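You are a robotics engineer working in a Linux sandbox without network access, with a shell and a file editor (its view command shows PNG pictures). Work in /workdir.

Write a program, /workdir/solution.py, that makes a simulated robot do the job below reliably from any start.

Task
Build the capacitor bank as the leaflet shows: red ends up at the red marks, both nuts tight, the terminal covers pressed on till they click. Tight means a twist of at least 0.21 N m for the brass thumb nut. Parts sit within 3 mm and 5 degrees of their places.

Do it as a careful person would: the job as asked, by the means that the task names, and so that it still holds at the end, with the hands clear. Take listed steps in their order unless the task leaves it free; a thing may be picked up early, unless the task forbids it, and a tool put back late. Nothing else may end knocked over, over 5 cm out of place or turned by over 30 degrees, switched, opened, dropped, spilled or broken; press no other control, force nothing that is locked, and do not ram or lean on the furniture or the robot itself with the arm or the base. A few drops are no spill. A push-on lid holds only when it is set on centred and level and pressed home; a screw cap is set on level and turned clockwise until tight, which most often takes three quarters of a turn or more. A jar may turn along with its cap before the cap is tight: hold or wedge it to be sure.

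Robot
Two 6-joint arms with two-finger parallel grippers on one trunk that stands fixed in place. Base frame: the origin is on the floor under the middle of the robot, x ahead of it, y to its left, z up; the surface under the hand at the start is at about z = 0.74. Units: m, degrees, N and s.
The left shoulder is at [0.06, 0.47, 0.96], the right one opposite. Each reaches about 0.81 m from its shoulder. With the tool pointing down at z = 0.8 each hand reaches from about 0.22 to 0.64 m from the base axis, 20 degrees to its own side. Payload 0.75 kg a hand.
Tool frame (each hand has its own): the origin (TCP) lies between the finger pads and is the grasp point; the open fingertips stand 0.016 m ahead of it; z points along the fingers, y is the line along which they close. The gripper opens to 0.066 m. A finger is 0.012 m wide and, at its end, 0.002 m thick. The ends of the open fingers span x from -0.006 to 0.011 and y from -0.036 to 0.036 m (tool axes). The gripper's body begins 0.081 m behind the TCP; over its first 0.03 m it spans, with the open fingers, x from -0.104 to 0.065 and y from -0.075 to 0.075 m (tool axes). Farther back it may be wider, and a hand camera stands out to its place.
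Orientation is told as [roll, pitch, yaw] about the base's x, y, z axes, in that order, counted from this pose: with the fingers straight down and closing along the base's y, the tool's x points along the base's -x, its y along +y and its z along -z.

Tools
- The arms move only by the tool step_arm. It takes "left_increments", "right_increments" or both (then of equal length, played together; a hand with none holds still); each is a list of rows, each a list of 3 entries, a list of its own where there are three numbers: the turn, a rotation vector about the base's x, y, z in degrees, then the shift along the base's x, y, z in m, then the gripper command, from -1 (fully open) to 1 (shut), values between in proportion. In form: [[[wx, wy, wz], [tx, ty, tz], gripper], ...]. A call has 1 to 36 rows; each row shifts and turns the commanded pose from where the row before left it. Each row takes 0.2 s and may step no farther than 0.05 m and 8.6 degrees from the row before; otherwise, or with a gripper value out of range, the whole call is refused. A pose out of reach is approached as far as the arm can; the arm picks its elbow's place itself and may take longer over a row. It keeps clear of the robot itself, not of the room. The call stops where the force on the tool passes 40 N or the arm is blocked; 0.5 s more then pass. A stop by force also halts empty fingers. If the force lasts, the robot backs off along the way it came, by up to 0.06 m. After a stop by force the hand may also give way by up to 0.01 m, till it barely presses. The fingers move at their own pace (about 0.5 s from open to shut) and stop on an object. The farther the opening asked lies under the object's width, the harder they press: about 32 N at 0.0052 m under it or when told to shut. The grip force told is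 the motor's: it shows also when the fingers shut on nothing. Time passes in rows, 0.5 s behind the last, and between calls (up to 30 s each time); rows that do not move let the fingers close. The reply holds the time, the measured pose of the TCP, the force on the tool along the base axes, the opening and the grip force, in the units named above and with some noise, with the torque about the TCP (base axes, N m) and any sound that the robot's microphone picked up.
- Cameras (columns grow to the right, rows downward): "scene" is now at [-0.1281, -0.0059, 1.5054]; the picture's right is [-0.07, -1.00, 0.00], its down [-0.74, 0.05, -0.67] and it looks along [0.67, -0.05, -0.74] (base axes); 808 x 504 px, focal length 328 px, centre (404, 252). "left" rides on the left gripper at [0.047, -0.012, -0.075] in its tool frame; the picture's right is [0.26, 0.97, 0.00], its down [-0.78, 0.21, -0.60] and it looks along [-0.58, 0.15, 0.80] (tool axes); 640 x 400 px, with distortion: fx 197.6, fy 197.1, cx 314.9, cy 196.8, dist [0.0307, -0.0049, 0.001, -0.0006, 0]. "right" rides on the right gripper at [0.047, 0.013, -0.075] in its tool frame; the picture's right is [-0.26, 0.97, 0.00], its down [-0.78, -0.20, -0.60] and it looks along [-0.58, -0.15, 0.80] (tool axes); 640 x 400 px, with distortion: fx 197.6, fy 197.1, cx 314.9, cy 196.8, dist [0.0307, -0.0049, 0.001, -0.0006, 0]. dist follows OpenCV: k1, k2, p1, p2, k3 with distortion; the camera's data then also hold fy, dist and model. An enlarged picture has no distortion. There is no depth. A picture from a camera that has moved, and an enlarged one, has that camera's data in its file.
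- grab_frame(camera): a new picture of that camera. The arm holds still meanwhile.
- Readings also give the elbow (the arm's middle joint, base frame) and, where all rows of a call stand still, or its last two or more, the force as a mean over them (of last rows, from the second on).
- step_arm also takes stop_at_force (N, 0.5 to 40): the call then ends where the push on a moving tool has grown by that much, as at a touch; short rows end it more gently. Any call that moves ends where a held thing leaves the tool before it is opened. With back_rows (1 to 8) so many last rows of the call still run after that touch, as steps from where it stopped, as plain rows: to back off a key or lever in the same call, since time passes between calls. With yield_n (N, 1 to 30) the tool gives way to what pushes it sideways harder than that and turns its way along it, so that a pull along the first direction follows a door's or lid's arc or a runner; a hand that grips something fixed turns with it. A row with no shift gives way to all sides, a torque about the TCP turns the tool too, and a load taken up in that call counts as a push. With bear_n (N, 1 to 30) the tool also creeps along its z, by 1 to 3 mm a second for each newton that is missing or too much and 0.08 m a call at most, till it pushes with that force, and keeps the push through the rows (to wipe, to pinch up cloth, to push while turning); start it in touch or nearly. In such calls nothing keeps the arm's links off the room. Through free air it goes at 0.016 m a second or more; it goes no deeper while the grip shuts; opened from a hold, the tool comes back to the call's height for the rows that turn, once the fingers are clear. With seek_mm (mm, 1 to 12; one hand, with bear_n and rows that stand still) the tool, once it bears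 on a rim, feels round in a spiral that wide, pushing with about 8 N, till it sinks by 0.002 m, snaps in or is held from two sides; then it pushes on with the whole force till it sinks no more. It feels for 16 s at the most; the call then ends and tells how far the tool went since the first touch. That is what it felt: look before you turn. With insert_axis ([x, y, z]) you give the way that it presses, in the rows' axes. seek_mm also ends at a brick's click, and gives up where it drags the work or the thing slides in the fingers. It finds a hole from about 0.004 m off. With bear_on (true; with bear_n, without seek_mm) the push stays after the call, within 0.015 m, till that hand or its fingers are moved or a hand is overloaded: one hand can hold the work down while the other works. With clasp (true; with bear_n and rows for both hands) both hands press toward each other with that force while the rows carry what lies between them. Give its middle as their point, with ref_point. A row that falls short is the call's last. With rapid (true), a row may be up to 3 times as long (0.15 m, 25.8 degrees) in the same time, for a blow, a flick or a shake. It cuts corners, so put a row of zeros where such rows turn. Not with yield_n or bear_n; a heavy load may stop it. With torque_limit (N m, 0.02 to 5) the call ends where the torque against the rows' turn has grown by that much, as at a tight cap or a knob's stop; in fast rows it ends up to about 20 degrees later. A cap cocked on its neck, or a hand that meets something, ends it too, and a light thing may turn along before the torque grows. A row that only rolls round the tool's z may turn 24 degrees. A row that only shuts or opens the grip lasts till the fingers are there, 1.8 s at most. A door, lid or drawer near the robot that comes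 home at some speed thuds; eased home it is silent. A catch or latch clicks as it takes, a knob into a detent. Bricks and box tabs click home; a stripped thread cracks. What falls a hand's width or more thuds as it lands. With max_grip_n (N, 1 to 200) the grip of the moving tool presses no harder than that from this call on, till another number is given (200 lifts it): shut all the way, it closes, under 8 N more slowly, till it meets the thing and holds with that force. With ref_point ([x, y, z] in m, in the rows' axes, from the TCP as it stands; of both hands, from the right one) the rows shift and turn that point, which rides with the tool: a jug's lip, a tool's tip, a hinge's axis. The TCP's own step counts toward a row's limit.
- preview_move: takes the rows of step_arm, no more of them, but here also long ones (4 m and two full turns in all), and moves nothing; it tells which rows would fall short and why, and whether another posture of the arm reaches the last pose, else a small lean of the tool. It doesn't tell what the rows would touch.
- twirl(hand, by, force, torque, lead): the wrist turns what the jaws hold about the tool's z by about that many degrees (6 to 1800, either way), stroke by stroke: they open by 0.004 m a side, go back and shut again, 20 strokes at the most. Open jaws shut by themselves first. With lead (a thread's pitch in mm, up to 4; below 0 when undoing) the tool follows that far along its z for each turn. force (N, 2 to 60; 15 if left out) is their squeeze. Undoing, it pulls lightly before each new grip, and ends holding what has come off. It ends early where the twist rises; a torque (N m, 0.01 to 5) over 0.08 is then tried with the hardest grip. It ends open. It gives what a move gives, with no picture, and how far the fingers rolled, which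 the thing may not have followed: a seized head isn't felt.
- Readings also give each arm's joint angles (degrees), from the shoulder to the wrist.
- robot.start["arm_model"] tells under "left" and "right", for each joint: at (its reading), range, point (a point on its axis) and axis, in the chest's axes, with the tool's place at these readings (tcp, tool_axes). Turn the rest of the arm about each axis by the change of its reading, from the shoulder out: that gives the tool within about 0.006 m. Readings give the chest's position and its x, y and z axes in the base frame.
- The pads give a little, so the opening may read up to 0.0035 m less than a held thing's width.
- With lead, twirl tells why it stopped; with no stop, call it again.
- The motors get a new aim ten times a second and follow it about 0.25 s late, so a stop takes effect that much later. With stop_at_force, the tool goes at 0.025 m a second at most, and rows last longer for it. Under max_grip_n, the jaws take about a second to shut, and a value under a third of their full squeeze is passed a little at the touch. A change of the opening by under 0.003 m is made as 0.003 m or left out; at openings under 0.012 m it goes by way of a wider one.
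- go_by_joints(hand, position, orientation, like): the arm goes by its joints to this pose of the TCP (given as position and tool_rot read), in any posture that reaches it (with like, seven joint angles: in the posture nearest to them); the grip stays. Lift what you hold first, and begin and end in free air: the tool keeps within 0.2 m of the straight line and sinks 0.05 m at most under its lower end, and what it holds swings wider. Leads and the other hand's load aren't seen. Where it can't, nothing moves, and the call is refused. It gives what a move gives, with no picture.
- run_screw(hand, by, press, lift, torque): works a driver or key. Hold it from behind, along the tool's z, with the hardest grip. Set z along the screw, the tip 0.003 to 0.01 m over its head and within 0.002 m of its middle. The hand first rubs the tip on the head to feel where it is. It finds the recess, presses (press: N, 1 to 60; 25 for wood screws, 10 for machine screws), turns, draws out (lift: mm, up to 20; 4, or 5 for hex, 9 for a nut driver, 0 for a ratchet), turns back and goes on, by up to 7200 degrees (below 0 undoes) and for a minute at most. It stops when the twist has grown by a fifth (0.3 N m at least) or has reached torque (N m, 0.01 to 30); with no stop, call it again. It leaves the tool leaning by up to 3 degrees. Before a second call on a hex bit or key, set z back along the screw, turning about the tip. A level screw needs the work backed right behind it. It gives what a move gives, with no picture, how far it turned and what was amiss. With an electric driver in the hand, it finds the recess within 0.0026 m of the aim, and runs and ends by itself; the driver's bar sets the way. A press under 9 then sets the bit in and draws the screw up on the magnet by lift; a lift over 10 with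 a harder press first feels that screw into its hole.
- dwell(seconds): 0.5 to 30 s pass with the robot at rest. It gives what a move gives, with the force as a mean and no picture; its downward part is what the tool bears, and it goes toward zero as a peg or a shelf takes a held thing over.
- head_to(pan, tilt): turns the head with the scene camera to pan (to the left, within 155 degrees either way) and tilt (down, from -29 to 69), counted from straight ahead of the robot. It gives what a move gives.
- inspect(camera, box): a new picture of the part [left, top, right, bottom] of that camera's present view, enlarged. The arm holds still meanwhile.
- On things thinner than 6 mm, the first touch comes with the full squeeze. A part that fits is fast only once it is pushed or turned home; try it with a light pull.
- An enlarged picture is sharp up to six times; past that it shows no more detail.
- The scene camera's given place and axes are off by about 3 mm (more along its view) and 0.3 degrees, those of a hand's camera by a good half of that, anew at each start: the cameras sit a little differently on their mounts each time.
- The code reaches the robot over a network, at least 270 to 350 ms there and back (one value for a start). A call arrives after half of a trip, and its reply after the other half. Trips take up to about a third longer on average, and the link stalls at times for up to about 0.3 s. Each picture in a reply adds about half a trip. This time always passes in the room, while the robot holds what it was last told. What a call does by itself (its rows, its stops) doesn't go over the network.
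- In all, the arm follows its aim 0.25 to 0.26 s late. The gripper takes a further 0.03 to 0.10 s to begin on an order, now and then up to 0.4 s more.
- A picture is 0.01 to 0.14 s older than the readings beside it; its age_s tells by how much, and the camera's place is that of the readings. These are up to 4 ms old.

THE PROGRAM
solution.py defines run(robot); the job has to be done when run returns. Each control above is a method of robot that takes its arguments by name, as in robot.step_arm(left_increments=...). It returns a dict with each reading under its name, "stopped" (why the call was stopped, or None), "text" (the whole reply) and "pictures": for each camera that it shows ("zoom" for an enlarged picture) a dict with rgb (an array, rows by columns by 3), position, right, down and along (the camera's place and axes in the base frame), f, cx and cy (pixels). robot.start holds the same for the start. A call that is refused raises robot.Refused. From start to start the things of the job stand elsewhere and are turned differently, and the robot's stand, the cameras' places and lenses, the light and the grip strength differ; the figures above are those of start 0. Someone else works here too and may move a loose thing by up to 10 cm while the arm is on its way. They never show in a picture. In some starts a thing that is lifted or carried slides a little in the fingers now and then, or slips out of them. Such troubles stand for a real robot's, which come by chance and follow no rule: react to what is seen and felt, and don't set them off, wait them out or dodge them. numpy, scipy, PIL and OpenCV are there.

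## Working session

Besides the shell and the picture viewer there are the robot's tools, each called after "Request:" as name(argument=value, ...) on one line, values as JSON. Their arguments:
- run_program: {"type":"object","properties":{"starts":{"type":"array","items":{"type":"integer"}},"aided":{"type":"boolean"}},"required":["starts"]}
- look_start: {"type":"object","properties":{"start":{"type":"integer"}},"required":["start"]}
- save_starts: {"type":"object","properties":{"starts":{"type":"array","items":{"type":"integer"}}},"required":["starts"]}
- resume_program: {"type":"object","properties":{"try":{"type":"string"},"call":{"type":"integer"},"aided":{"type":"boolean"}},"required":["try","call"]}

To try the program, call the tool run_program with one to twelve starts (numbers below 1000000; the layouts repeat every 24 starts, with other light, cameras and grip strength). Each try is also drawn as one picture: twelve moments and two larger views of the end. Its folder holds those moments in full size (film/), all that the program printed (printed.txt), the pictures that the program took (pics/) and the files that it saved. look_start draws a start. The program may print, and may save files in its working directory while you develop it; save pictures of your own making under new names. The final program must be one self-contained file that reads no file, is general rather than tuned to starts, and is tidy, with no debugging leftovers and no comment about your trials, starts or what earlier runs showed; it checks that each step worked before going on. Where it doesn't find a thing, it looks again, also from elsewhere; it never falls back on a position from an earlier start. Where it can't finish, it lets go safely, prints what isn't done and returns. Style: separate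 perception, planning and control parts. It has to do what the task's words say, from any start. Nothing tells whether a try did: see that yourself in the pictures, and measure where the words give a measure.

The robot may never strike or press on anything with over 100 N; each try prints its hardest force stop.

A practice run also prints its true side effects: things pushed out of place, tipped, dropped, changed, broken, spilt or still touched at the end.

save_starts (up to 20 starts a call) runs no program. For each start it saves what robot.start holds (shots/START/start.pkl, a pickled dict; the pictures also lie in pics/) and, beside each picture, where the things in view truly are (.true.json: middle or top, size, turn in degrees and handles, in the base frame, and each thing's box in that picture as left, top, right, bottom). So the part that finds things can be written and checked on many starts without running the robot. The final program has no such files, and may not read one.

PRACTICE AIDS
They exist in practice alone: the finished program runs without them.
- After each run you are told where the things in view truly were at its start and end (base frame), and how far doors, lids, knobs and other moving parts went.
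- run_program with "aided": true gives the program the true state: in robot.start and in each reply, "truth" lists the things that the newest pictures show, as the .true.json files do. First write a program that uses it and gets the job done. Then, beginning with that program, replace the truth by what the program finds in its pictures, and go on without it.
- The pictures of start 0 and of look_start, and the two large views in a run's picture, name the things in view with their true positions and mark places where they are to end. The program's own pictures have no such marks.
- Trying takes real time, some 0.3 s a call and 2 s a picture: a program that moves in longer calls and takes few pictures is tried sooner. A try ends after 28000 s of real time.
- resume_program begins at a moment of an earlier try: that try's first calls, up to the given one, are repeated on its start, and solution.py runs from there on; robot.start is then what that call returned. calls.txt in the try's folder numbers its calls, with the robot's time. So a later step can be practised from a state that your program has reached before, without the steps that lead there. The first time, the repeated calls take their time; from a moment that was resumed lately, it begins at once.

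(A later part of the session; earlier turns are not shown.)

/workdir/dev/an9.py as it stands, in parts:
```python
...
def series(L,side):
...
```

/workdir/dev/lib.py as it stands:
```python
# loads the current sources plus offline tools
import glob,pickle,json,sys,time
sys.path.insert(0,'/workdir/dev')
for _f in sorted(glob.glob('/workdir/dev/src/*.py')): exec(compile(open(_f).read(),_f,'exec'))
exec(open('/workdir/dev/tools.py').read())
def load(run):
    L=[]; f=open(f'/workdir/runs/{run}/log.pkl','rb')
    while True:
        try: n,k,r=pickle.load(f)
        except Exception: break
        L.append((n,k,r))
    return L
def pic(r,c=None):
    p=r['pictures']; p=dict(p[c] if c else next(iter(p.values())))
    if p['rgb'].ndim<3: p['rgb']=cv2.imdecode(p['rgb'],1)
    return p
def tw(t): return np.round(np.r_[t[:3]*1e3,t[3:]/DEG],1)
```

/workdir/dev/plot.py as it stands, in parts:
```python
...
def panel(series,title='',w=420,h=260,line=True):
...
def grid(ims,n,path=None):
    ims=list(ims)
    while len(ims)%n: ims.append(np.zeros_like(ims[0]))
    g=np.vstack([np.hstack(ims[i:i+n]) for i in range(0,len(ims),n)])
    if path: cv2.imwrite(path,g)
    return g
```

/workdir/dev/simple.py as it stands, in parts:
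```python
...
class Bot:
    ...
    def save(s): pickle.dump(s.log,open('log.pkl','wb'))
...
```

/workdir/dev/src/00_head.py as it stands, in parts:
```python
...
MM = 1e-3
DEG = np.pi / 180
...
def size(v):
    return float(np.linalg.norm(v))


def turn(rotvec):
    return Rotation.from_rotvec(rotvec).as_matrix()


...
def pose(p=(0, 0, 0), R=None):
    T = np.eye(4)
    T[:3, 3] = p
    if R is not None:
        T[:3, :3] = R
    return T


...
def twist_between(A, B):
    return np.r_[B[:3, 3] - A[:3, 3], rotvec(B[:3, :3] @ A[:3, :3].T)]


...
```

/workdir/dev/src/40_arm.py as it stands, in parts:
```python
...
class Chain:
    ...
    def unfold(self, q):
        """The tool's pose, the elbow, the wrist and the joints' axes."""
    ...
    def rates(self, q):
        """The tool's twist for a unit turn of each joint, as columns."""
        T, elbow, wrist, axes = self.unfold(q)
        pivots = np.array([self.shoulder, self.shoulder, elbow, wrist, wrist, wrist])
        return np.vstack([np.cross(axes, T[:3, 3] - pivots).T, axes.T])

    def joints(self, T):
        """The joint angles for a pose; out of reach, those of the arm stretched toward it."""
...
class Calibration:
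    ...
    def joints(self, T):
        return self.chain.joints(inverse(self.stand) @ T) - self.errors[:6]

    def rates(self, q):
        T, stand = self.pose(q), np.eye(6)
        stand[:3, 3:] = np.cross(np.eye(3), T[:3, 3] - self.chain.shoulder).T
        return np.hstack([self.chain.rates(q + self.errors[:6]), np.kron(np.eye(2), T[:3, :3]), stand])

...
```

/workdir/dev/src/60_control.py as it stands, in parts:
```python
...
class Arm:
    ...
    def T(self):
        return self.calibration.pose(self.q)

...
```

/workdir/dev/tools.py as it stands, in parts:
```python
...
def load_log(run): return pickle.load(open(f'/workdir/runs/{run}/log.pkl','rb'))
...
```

View /workdir/dev/a.png

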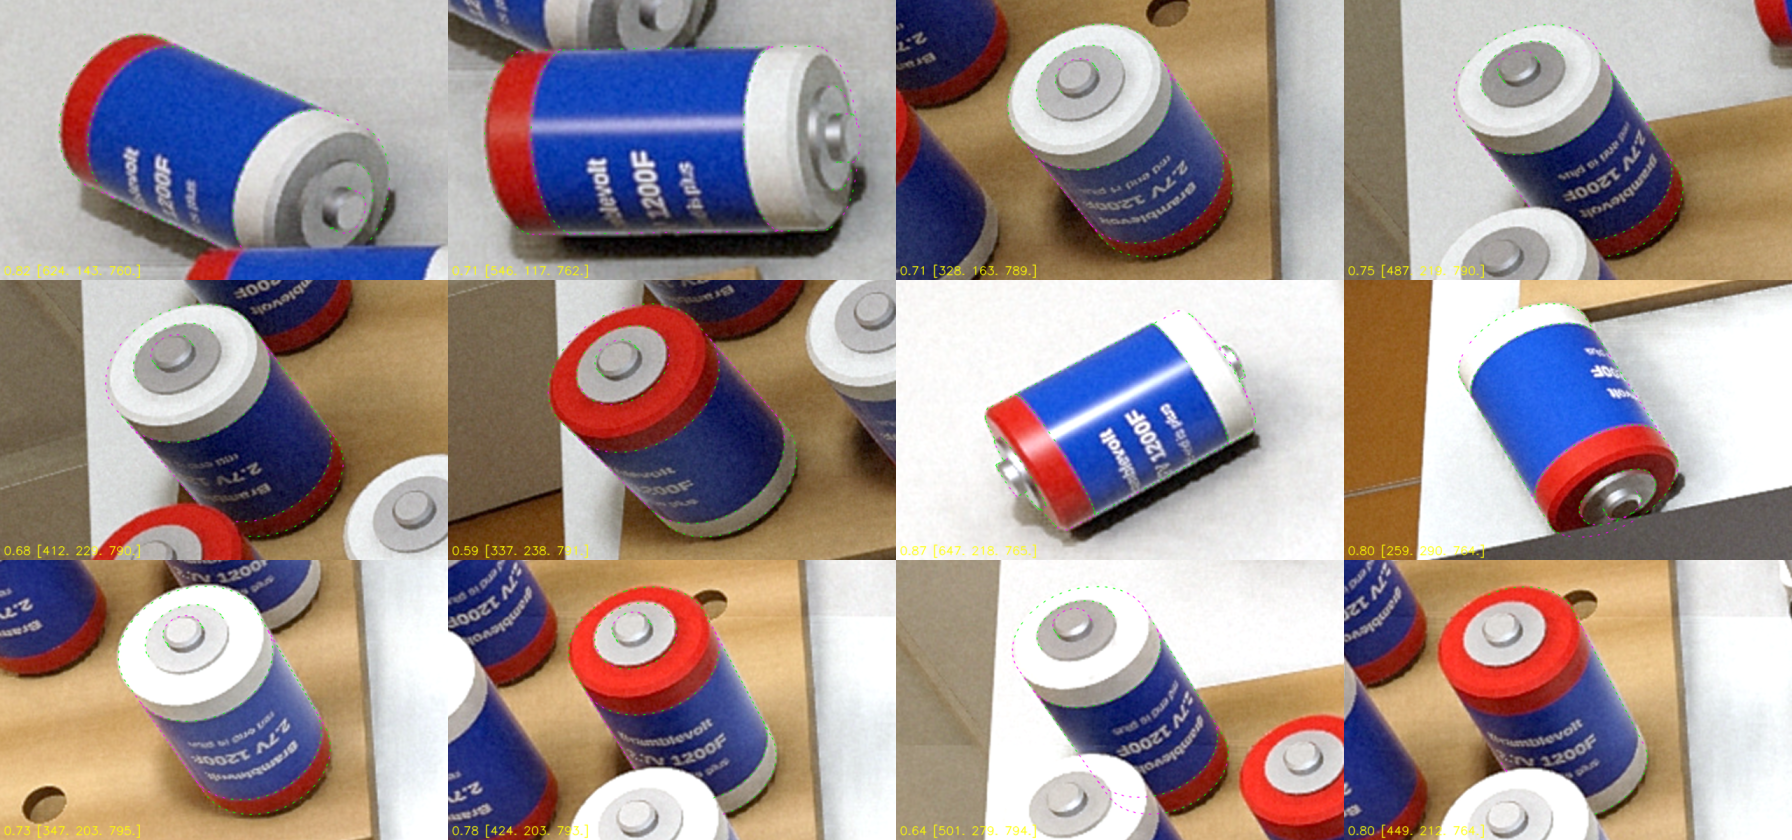

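```bash
cd /workdir/dev; sed -i "s|    if not isinstance(L\[0\],tuple).*|    L=[('start',{},pickle.load(open('/workdir/shots/'+run[-1]+'/start.pkl','rb')))]+L|" an9.py && python3 an9.py && echo ok
```

```text
Traceback (most recent call last):
  File "/workdir/dev/an9.py", line 19, in <module>
    ch,o=series(L,side); print(run,side,len(o))
         ~~~~~~^^^^^^^^
  File "/workdir/dev/an9.py", line 5, in series
    for n,k,r in L[1:]:
        ^^^^^
ValueError: too many values to unpack (expected 3)
```

```bash
cd /workdir/dev; python3 - <<'E'
import pickle
L=pickle.load(open('/workdir/runs/006_start0/log.pkl','rb')); print([type(x) for x in L[0]], L[0][0], list(L[0][1]), L[0][3:] )
E
sed -i "s|    for n,k,r in L\[1:\]:|    for n,k,r,*_ in L[1:]:|" an9.py; python3 an9.py && echo ok
```

```text
[<class 'str'>, <class 'str'>, <class 'dict'>, <class 'dict'>, <class 'dict'>, <class 'dict'>] step_arm [] ({'stopped': None, 'text': "t: 2.9\nleft_position: [0.2818, 0.4187, 1.0033]\nleft_tool_rot: [-0.5, 0.1, 0.0]\nleft_force: [11.0, -3.2, 1.8]\nleft_ft_torque: [0.0, -0.36, 0.0]\nleft_grip_width: 0.066\nleft_finger_force: 0.1\nleft_joint angles: [12.6, -23.9, 0.0, 124.5, 0.5, 79.4, 12.4]\nleft_elbow: [-0.006, 0.4851, 1.258]\nright_position: [0.4087, -0.3158, 1.0501]\nright_tool_rot: [-0.2, 0.6, 0.1]\nright_force: [0.1, -0.2, 0.2]\nright_ft_torque: [0.04, -0.04, 0.0]\nright_grip_width: 0.066\nright_finger_force: 0.0\nright_joint angles: [23.8, 4.6, 0.0, 86.2, 0.0, 89.8, 23.6]\nright_elbow: [0.1361, -0.436, 1.2539]\nleft joints allow a turn about the tool's z of: [180.0, -160.0]\nchest position: [0.0002, -0.0, 0.9599]\nchest axes: [[1.0, 0.0, 0.0], [0.0, 1.0, 0.0], [0.0, 0.0, 1.0]]\nhead pan, tilt: [-4.3, 47.6]", 't': 2.9, 'left_position': [0.2818, 0.4187, 1.0033], 'left_tool_rot':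 [-0.5, 0.1, 0.0], 'left_force': [11.0, -3.2, 1.8], 'left_ft_torque': [0.0, -0.36, 0.0], 'left_grip_width': 0.066, 'left_finger_force': 0.1, 'left_joint angles': [12.6, -23.9, 0.0, 124.5, 0.5, 79.4, 12.4], 'left_elbow': [-0.006, 0.4851, 1.258], 'right_position': [0.4087, -0.3158, 1.0501], 'right_tool_rot': [-0.2, 0.6, 0.1], 'right_force': [0.1, -0.2, 0.2], 'right_ft_torque': [0.04, -0.04, 0.0], 'right_grip_width': 0.066, 'right_finger_force': 0.0, 'right_joint angles': [23.8, 4.6, 0.0, 86.2, 0.0, 89.8, 23.6], 'right_elbow': [0.1361, -0.436, 1.2539], "left joints allow a turn about the tool's z of": [180.0, -160.0], 'chest position': [0.0002, -0.0, 0.9599], 'chest axes': [[1.0, 0.0, 0.0], [0.0, 1.0, 0.0], [0.0, 0.0, 1.0]], 'head pan, tilt': [-4.3, 47.6], 'pictures': {}}, {'stopped': None, 'text': "t: 2.9\nleft_position: [0.2818, 0.4187, 1.0033]\nleft_tool_rot: [-0.5, 0.1, 0.0]\nleft_force: [11.0, -3.2, 1.8]\nleft_ft_torque: [0.0, -0.36, 0.0]\nleft_grip_width: 0.066\nleft_finger_force: 0.1\nleft_joint angles: [12.6, -23.9, 0.0, 124.5, 0.5, 79.4, 12.4]\nleft_elbow: [-0.006, 0.4851, 1.258]\nright_position: [0.4087, -0.3158, 1.0501]\nright_tool_rot: [-0.2, 0.6, 0.1]\nright_force: [0.1, -0.2, 0.2]\nright_ft_torque: [0.04, -0.04, 0.0]\nright_grip_width: 0.066\nright_finger_force: 0.0\nright_joint angles: [23.8, 4.6, 0.0, 86.2, 0.0, 89.8, 23.6]\nright_elbow: [0.1361, -0.436, 1.2539]\nleft joints allow a turn about the tool's z of: [180.0, -160.0]\nchest position: [0.0002, -0.0, 0.9599]\nchest axes: [[1.0, 0.0, 0.0], [0.0, 1.0, 0.0], [0.0, 0.0, 1.0]]\nhead pan, tilt: [-4.3, 47.6]", 't': 2.9, 'left_position': [0.2818, 0.4187, 1.0033], 'left_tool_rot': [-0.5, 0.1, 0.0], 'left_force': [11.0, -3.2, 1.8], 'left_ft_torque': [0.0, -0.36, 0.0], 'left_grip_width': 0.066, 'left_finger_force':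 0.1, 'left_joint angles': [12.6, -23.9, 0.0, 124.5, 0.5, 79.4, 12.4], 'left_elbow': [-0.006, 0.4851, 1.258], 'right_position': [0.4087, -0.3158, 1.0501], 'right_tool_rot': [-0.2, 0.6, 0.1], 'right_force': [0.1, -0.2, 0.2], 'right_ft_torque': [0.04, -0.04, 0.0], 'right_grip_width': 0.066, 'right_finger_force': 0.0, 'right_joint angles': [23.8, 4.6, 0.0, 86.2, 0.0, 89.8, 23.6], 'right_elbow': [0.1361, -0.436, 1.2539], "left joints allow a turn about the tool's z of": [180.0, -160.0], 'chest position': [0.0002, -0.0, 0.9599], 'chest axes': [[1.0, 0.0, 0.0], [0.0, 1.0, 0.0], [0.0, 0.0, 1.0]], 'head pan, tilt': [-4.3, 47.6], 'pictures': {}}, {'left': [array([0.28, 0.42, 1.  ]), array([[-1.,  0.,  0.],
       [ 0.,  1.,  0.],
       [ 0.,  0., -1.]])], 'right': [array([ 0.4088, -0.3158,  1.0501]), array([[-0.99994365, -0.00178187, -0.01046561],
       [-0.00174523,  0.99999232, -0.00350892],
       [ 0.01047178, -0.00349046, -0.99993908]])]})
006_start0 left 0
006_start0 right 0
006_start1 left 0
006_start1 right 0
006_start2 left 0
006_start2 right 0Traceback (most recent call last):
  File "/workdir/dev/an9.py", line 24, in <module>
    x=D[:,12] if j<2 else D[:,13]; up=D[:,6+j]>2; dn=D[:,6+j]<-2
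      ~^^^^^^
IndexError: too many indices for array: array is 1-dimensional, but 2 were indexed
```

```bash
cd /workdir/dev; sed -i "s|'rb')))\]+L|'rb')))]+[(e[0],e[2],e[3]) for e in L]|" an9.py; python3 an9.py 2>&1 | tail -8 | cut -c1-200
```

```text
006_start0 left 98
006_start0 right 98
006_start1 left 98
006_start1 right 98
006_start2 left 98
006_start2 right 98
```

View /workdir/dev/a.png

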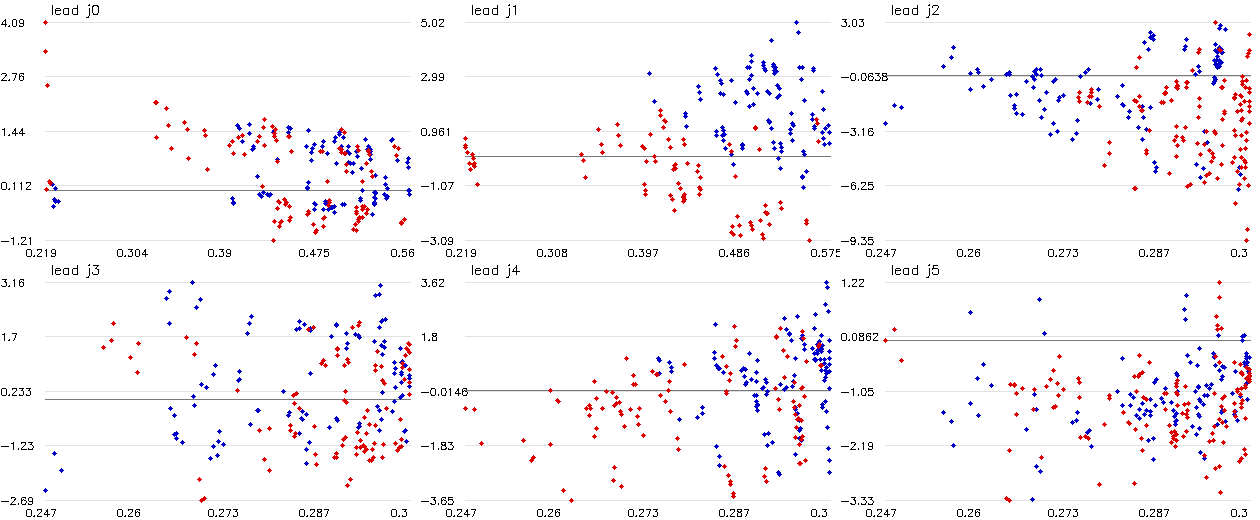

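```bash
cd /workdir/dev; python3 - <<'E'
exec(open('/workdir/dev/an9.py').read().split("if __name__")[0])
P=[]
for run in ('006_start0','006_start1'):
    L=load_log(run); L=[('start',{},pickle.load(open('/workdir/shots/'+run[-1]+'/start.pkl','rb')))]+[(e[0],e[2],e[3]) for e in L]
    ch,o=series(L,'right'); A=np.array([np.r_[tw(twist_between(ch.pose(q),ch.pose(cs[-1]))),size(ch.pose(cs[0])[:3,3]-ch.pose(cs[-1])[:3,3])*1e3,len(cs)-1] for cs,q,*_ in o]); n=np.arange(len(A))
    P+= [panel([(n,A[:,k]) for k in range(3)],'cmd-meas xyz',w=700),panel([(n,A[:,k]) for k in range(3,6)],'rot',w=700)]
    if run[-1]=='0': print(A[:22])
grid(P,2,'a.png')
E
grep -n "def " -A12 simple.py | head -60
```

```text
[[  1.7   -0.2   -3.5   -0.1   -0.2   -0.2  192.64   7.  ]
 [  0.8    5.3    1.1   -0.1   -1.5    1.9  466.73  17.  ]
 [  7.7   11.4   23.9    1.6   -2.8    1.3   88.67   4.  ]
 [  4.5    7.1   18.     1.4   -2.     1.5  172.75  21.  ]
 [  4.8    9.7    0.4   -0.9   -0.5    2.4  142.58  10.  ]
 [  3.4    3.7   12.2    0.9   -1.     1.7  161.53   6.  ]
 [  6.9    9.2   -0.7   -0.4   -1.8    2.    69.37  11.  ]
 [  6.5    9.9    9.2    1.2   -1.4    1.8  148.29  16.  ]
 [  8.2    9.2   -2.2   -0.7   -1.1    2.2  125.93  10.  ]
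 [  5.4   11.4   -0.1   -0.2   -1.3    2.2  184.36   7.  ]
 [  4.4    5.6    5.5    0.1   -3.3    0.9  221.79   8.  ]
 [  6.7    6.3    6.2   -0.5   -2.6    0.5   29.24   3.  ]
 [  5.6   13.9   -2.    -0.5   -1.5    2.3  190.18   7.  ]
 [  5.7    7.8   -2.8    0.4   -0.2    1.2  133.17  21.  ]
 [  7.8   11.7    1.3   -0.    -1.6    2.   139.38   7.  ]
 [  4.2    6.6   11.8   -0.1   -1.5    1.5  247.04   9.  ]
 [  3.9    9.4   -6.9   -0.5    0.5    1.8   49.37   4.  ]
 [  5.6   13.     6.8    0.1   -2.     2.1  168.83  16.  ]
 [  6.1    8.     0.2   -0.5   -0.8    1.   131.98   9.  ]
 [  6.2    8.4    0.4    0.2   -0.     1.3  123.27   7.  ]
 [  5.1    8.7   10.6   -0.1   -2.5    1.6   61.67   8.  ]
 [  6.     8.3   -1.3   -0.5   -0.7    1.4  215.17   8.  ]]
3:    def __init__(s,robot):
4-        s.robot=robot; s.r=robot.start; s.log=[]; s.H=('left','right')
5-        s.cmd={h:[np.array(s.r[h+'_position']),rot(s.r,h)] for h in s.H}; s.g={h:-1 for h in s.H}
6-        s.K={h:Kin(h) for h in s.H}
7:    def call(s,n,tag='',**k):
8-        r=getattr(s.robot,n)(**k)
9-        if 't' in r: s.r=r
10-        s.log.append((n,tag,k,r,s.r,{h:list(s.cmd[h]) for h in s.H}))
11-        if r.get('stopped'): print(n,tag,'STOP',r['stopped'])
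12-        return r
13:    def go(s,h,p,R=None,g=None,step=0.03,tag='',show=True,**k):
14-        if R is None: R=s.cmd[h][1]
15-        if g is not None: s.g[h]=g
16-        p=np.array(p,float); dp=p-s.cmd[h][0]; dr=Rot.from_matrix(R@s.cmd[h][1].T).as_rotvec(degrees=True)
17-        n=int(max(1,np.ceil(np.linalg.norm(dp)/step),np.ceil(np.linalg.norm(dr)/7)))
18-        s.cmd[h]=[p,R]
19-        for i in range(0,n,36):
20-            r=s.call('step_arm',tag,**{h+'_increments':[[list(dr/n),list(dp/n),s.g[h]]]*min(36,n-i)},**k)
21-        if show: print(len(s.log),h,tag,np.round(p,3),'err mm',np.round((np.array(r[h+'_position'])-p)*1e3,1),'deg',np.round(Rot.from_matrix(rot(r,h)@R.T).as_rotvec(degrees=True),1),r[h+'_force'],r[h+'_grip_width'])
22-        return r
23:    def grab(s,c,tag=''): return s.call('grab_frame',tag,camera=c)['pictures'][c]
24:    def zoom(s,c,box,tag=''): return s.call('inspect',tag,camera=c,box=[int(b) for b in box])['pictures']['zoom']
25:    def save(s): pickle.dump(s.log,open('log.pkl','wb'))
26:def proj(pic,P):
27-    d=np.array(P)-pic['position']; z=d@pic['along']
28-    return np.stack([pic['cx']+pic['f']*(d@pic['right'])/z,pic['cy']+pic['f']*(d@pic['down'])/z],-1)
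```

View /workdir/dev/a.png

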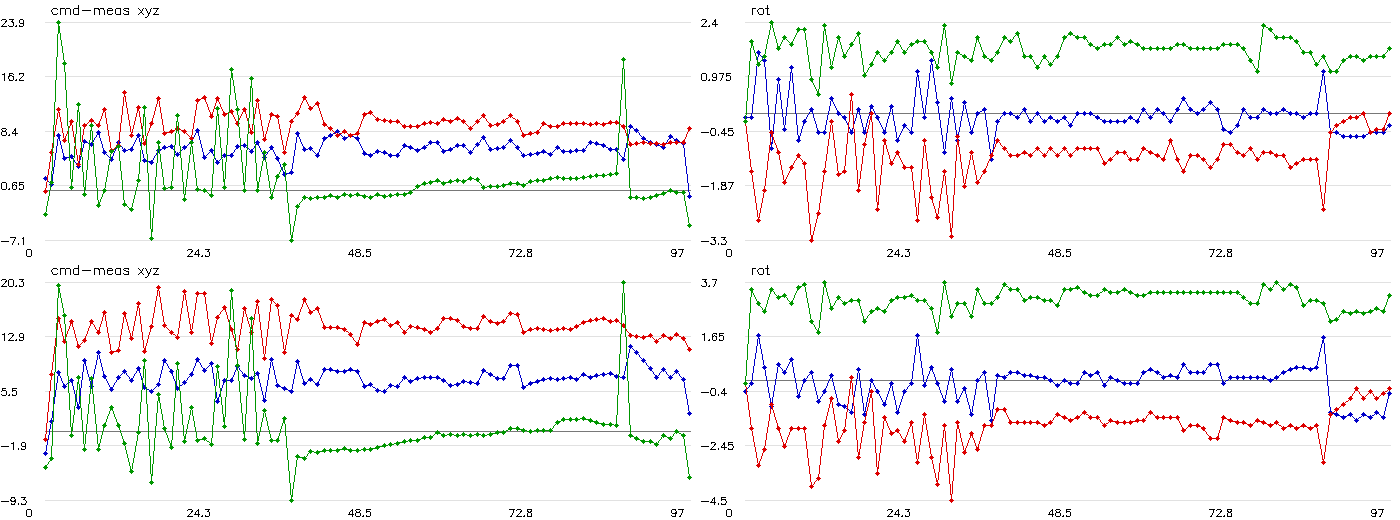

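```bash
cd /workdir/dev; cat > an10.py <<'E'
exec(open('/workdir/dev/an9.py').read().split("if __name__")[0])
from scipy.optimize import least_squares
P=[];ALL=[]
for run in ('006_start0','006_start1','006_start2'):
  L=load_log(run); st=pickle.load(open('/workdir/shots/'+run[-1]+'/start.pkl','rb')); L=[('start',{},st)]+[(e[0],e[2],e[3]) for e in L]
  for side in('left','right'):
    ch,o=series(L,side); M=[np.array(r[side+'_ft_torque']) for n,k,r in L if n=='step_arm' and side+'_increments' in k]
    o=o[3:-1]; M=M[3:-1]
    C=[ch.pose(cs[-1]) for cs,*_ in o]; Q=np.array([e[1] for e in o]); dQ=np.array([e[1]-e[2] for e in o]); Js=[ch.rates(q) for q in Q]
    tau=np.array([np.r_[J[:3,:3].T@e[4],J[3:,3:].T@m] for J,e,m in zip(Js,o,M)])
    def leads(x): return np.array([ch.joints(pose(c[:3,3]-x[:3]*MM,c[:3,:3]@turn(x[3:6]*DEG))) for c in C])/DEG-Q/DEG
    f=lambda x:(leads(x)-tau*x[6:12]-x[12:]).ravel()
    s=least_squares(lambda x:np.r_[f(x),x[12:]*0.3],np.zeros(18),loss='soft_l1',f_scale=0.2); x=s.x
    print(run,side,'deg/Nm',x[6:12],'off',x[12:],'rms',f(x).reshape(-1,6).std(0))
    reach=[size((ch.unfold(q)[2]-ch.shoulder)[:2]) for q in Q]
    ALL.append(np.c_[leads(x)-x[12:],tau,dQ/DEG,reach])
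A=np.vstack(ALL); np.save('leads.npy',A)
P=[panel([(A[:,6+j],A[:,j])],f'lead j{j} vs torque',line=False) for j in range(6)]
P+=[panel([(A[s*A[:,12+j]>1,18],A[s*A[:,12+j]>1,k]) for s in(1,-1)],f'col {k} vs reach',line=False) for j,k in((1,1),(1,7),(2,8))]
grid(P,3,'a.png')
E
python3 an10.py
```

```text
006_start0 left deg/Nm [-0.    0.08 -0.05 -1.45 -0.45 -1.02] off [-0.05 -0.99 -0.37 -0.02  0.14  0.  ] rms [0.19 0.83 0.54 0.28 0.38 0.36]
006_start0 right deg/Nm [ 0.01  0.08 -0.07 -1.28 -0.44 -2.09] off [ 0.02 -0.66 -0.32 -0.1  -0.06  0.  ] rms [0.21 0.7  0.31 0.2  0.29 0.27]
006_start1 left deg/Nm [-0.05  0.1  -0.07 -1.22 -0.53 -1.89] off [ 0.18 -1.21 -0.21  0.12  0.13 -0.  ] rms [0.18 0.78 0.43 0.28 0.33 0.36]
006_start1 right deg/Nm [-0.09  0.1  -0.1  -1.36 -0.62  0.06] off [-0.15 -0.67 -0.33  0.08 -0.01 -0.  ] rms [0.19 0.69 0.31 0.22 0.26 0.3 ]
006_start2 left deg/Nm [-0.04  0.11 -0.07 -1.18 -0.66 -1.47] off [ 0.   -1.86 -0.12  0.01  0.47 -0.  ] rms [0.2  0.79 0.48 0.22 0.33 0.27]
006_start2 right deg/Nm [-0.    0.1  -0.06 -1.76 -0.38 -2.02] off [ 0.13 -0.97 -0.2  -0.05  0.06  0.  ] rms [0.18 0.69 0.39 0.19 0.3  0.29]
```

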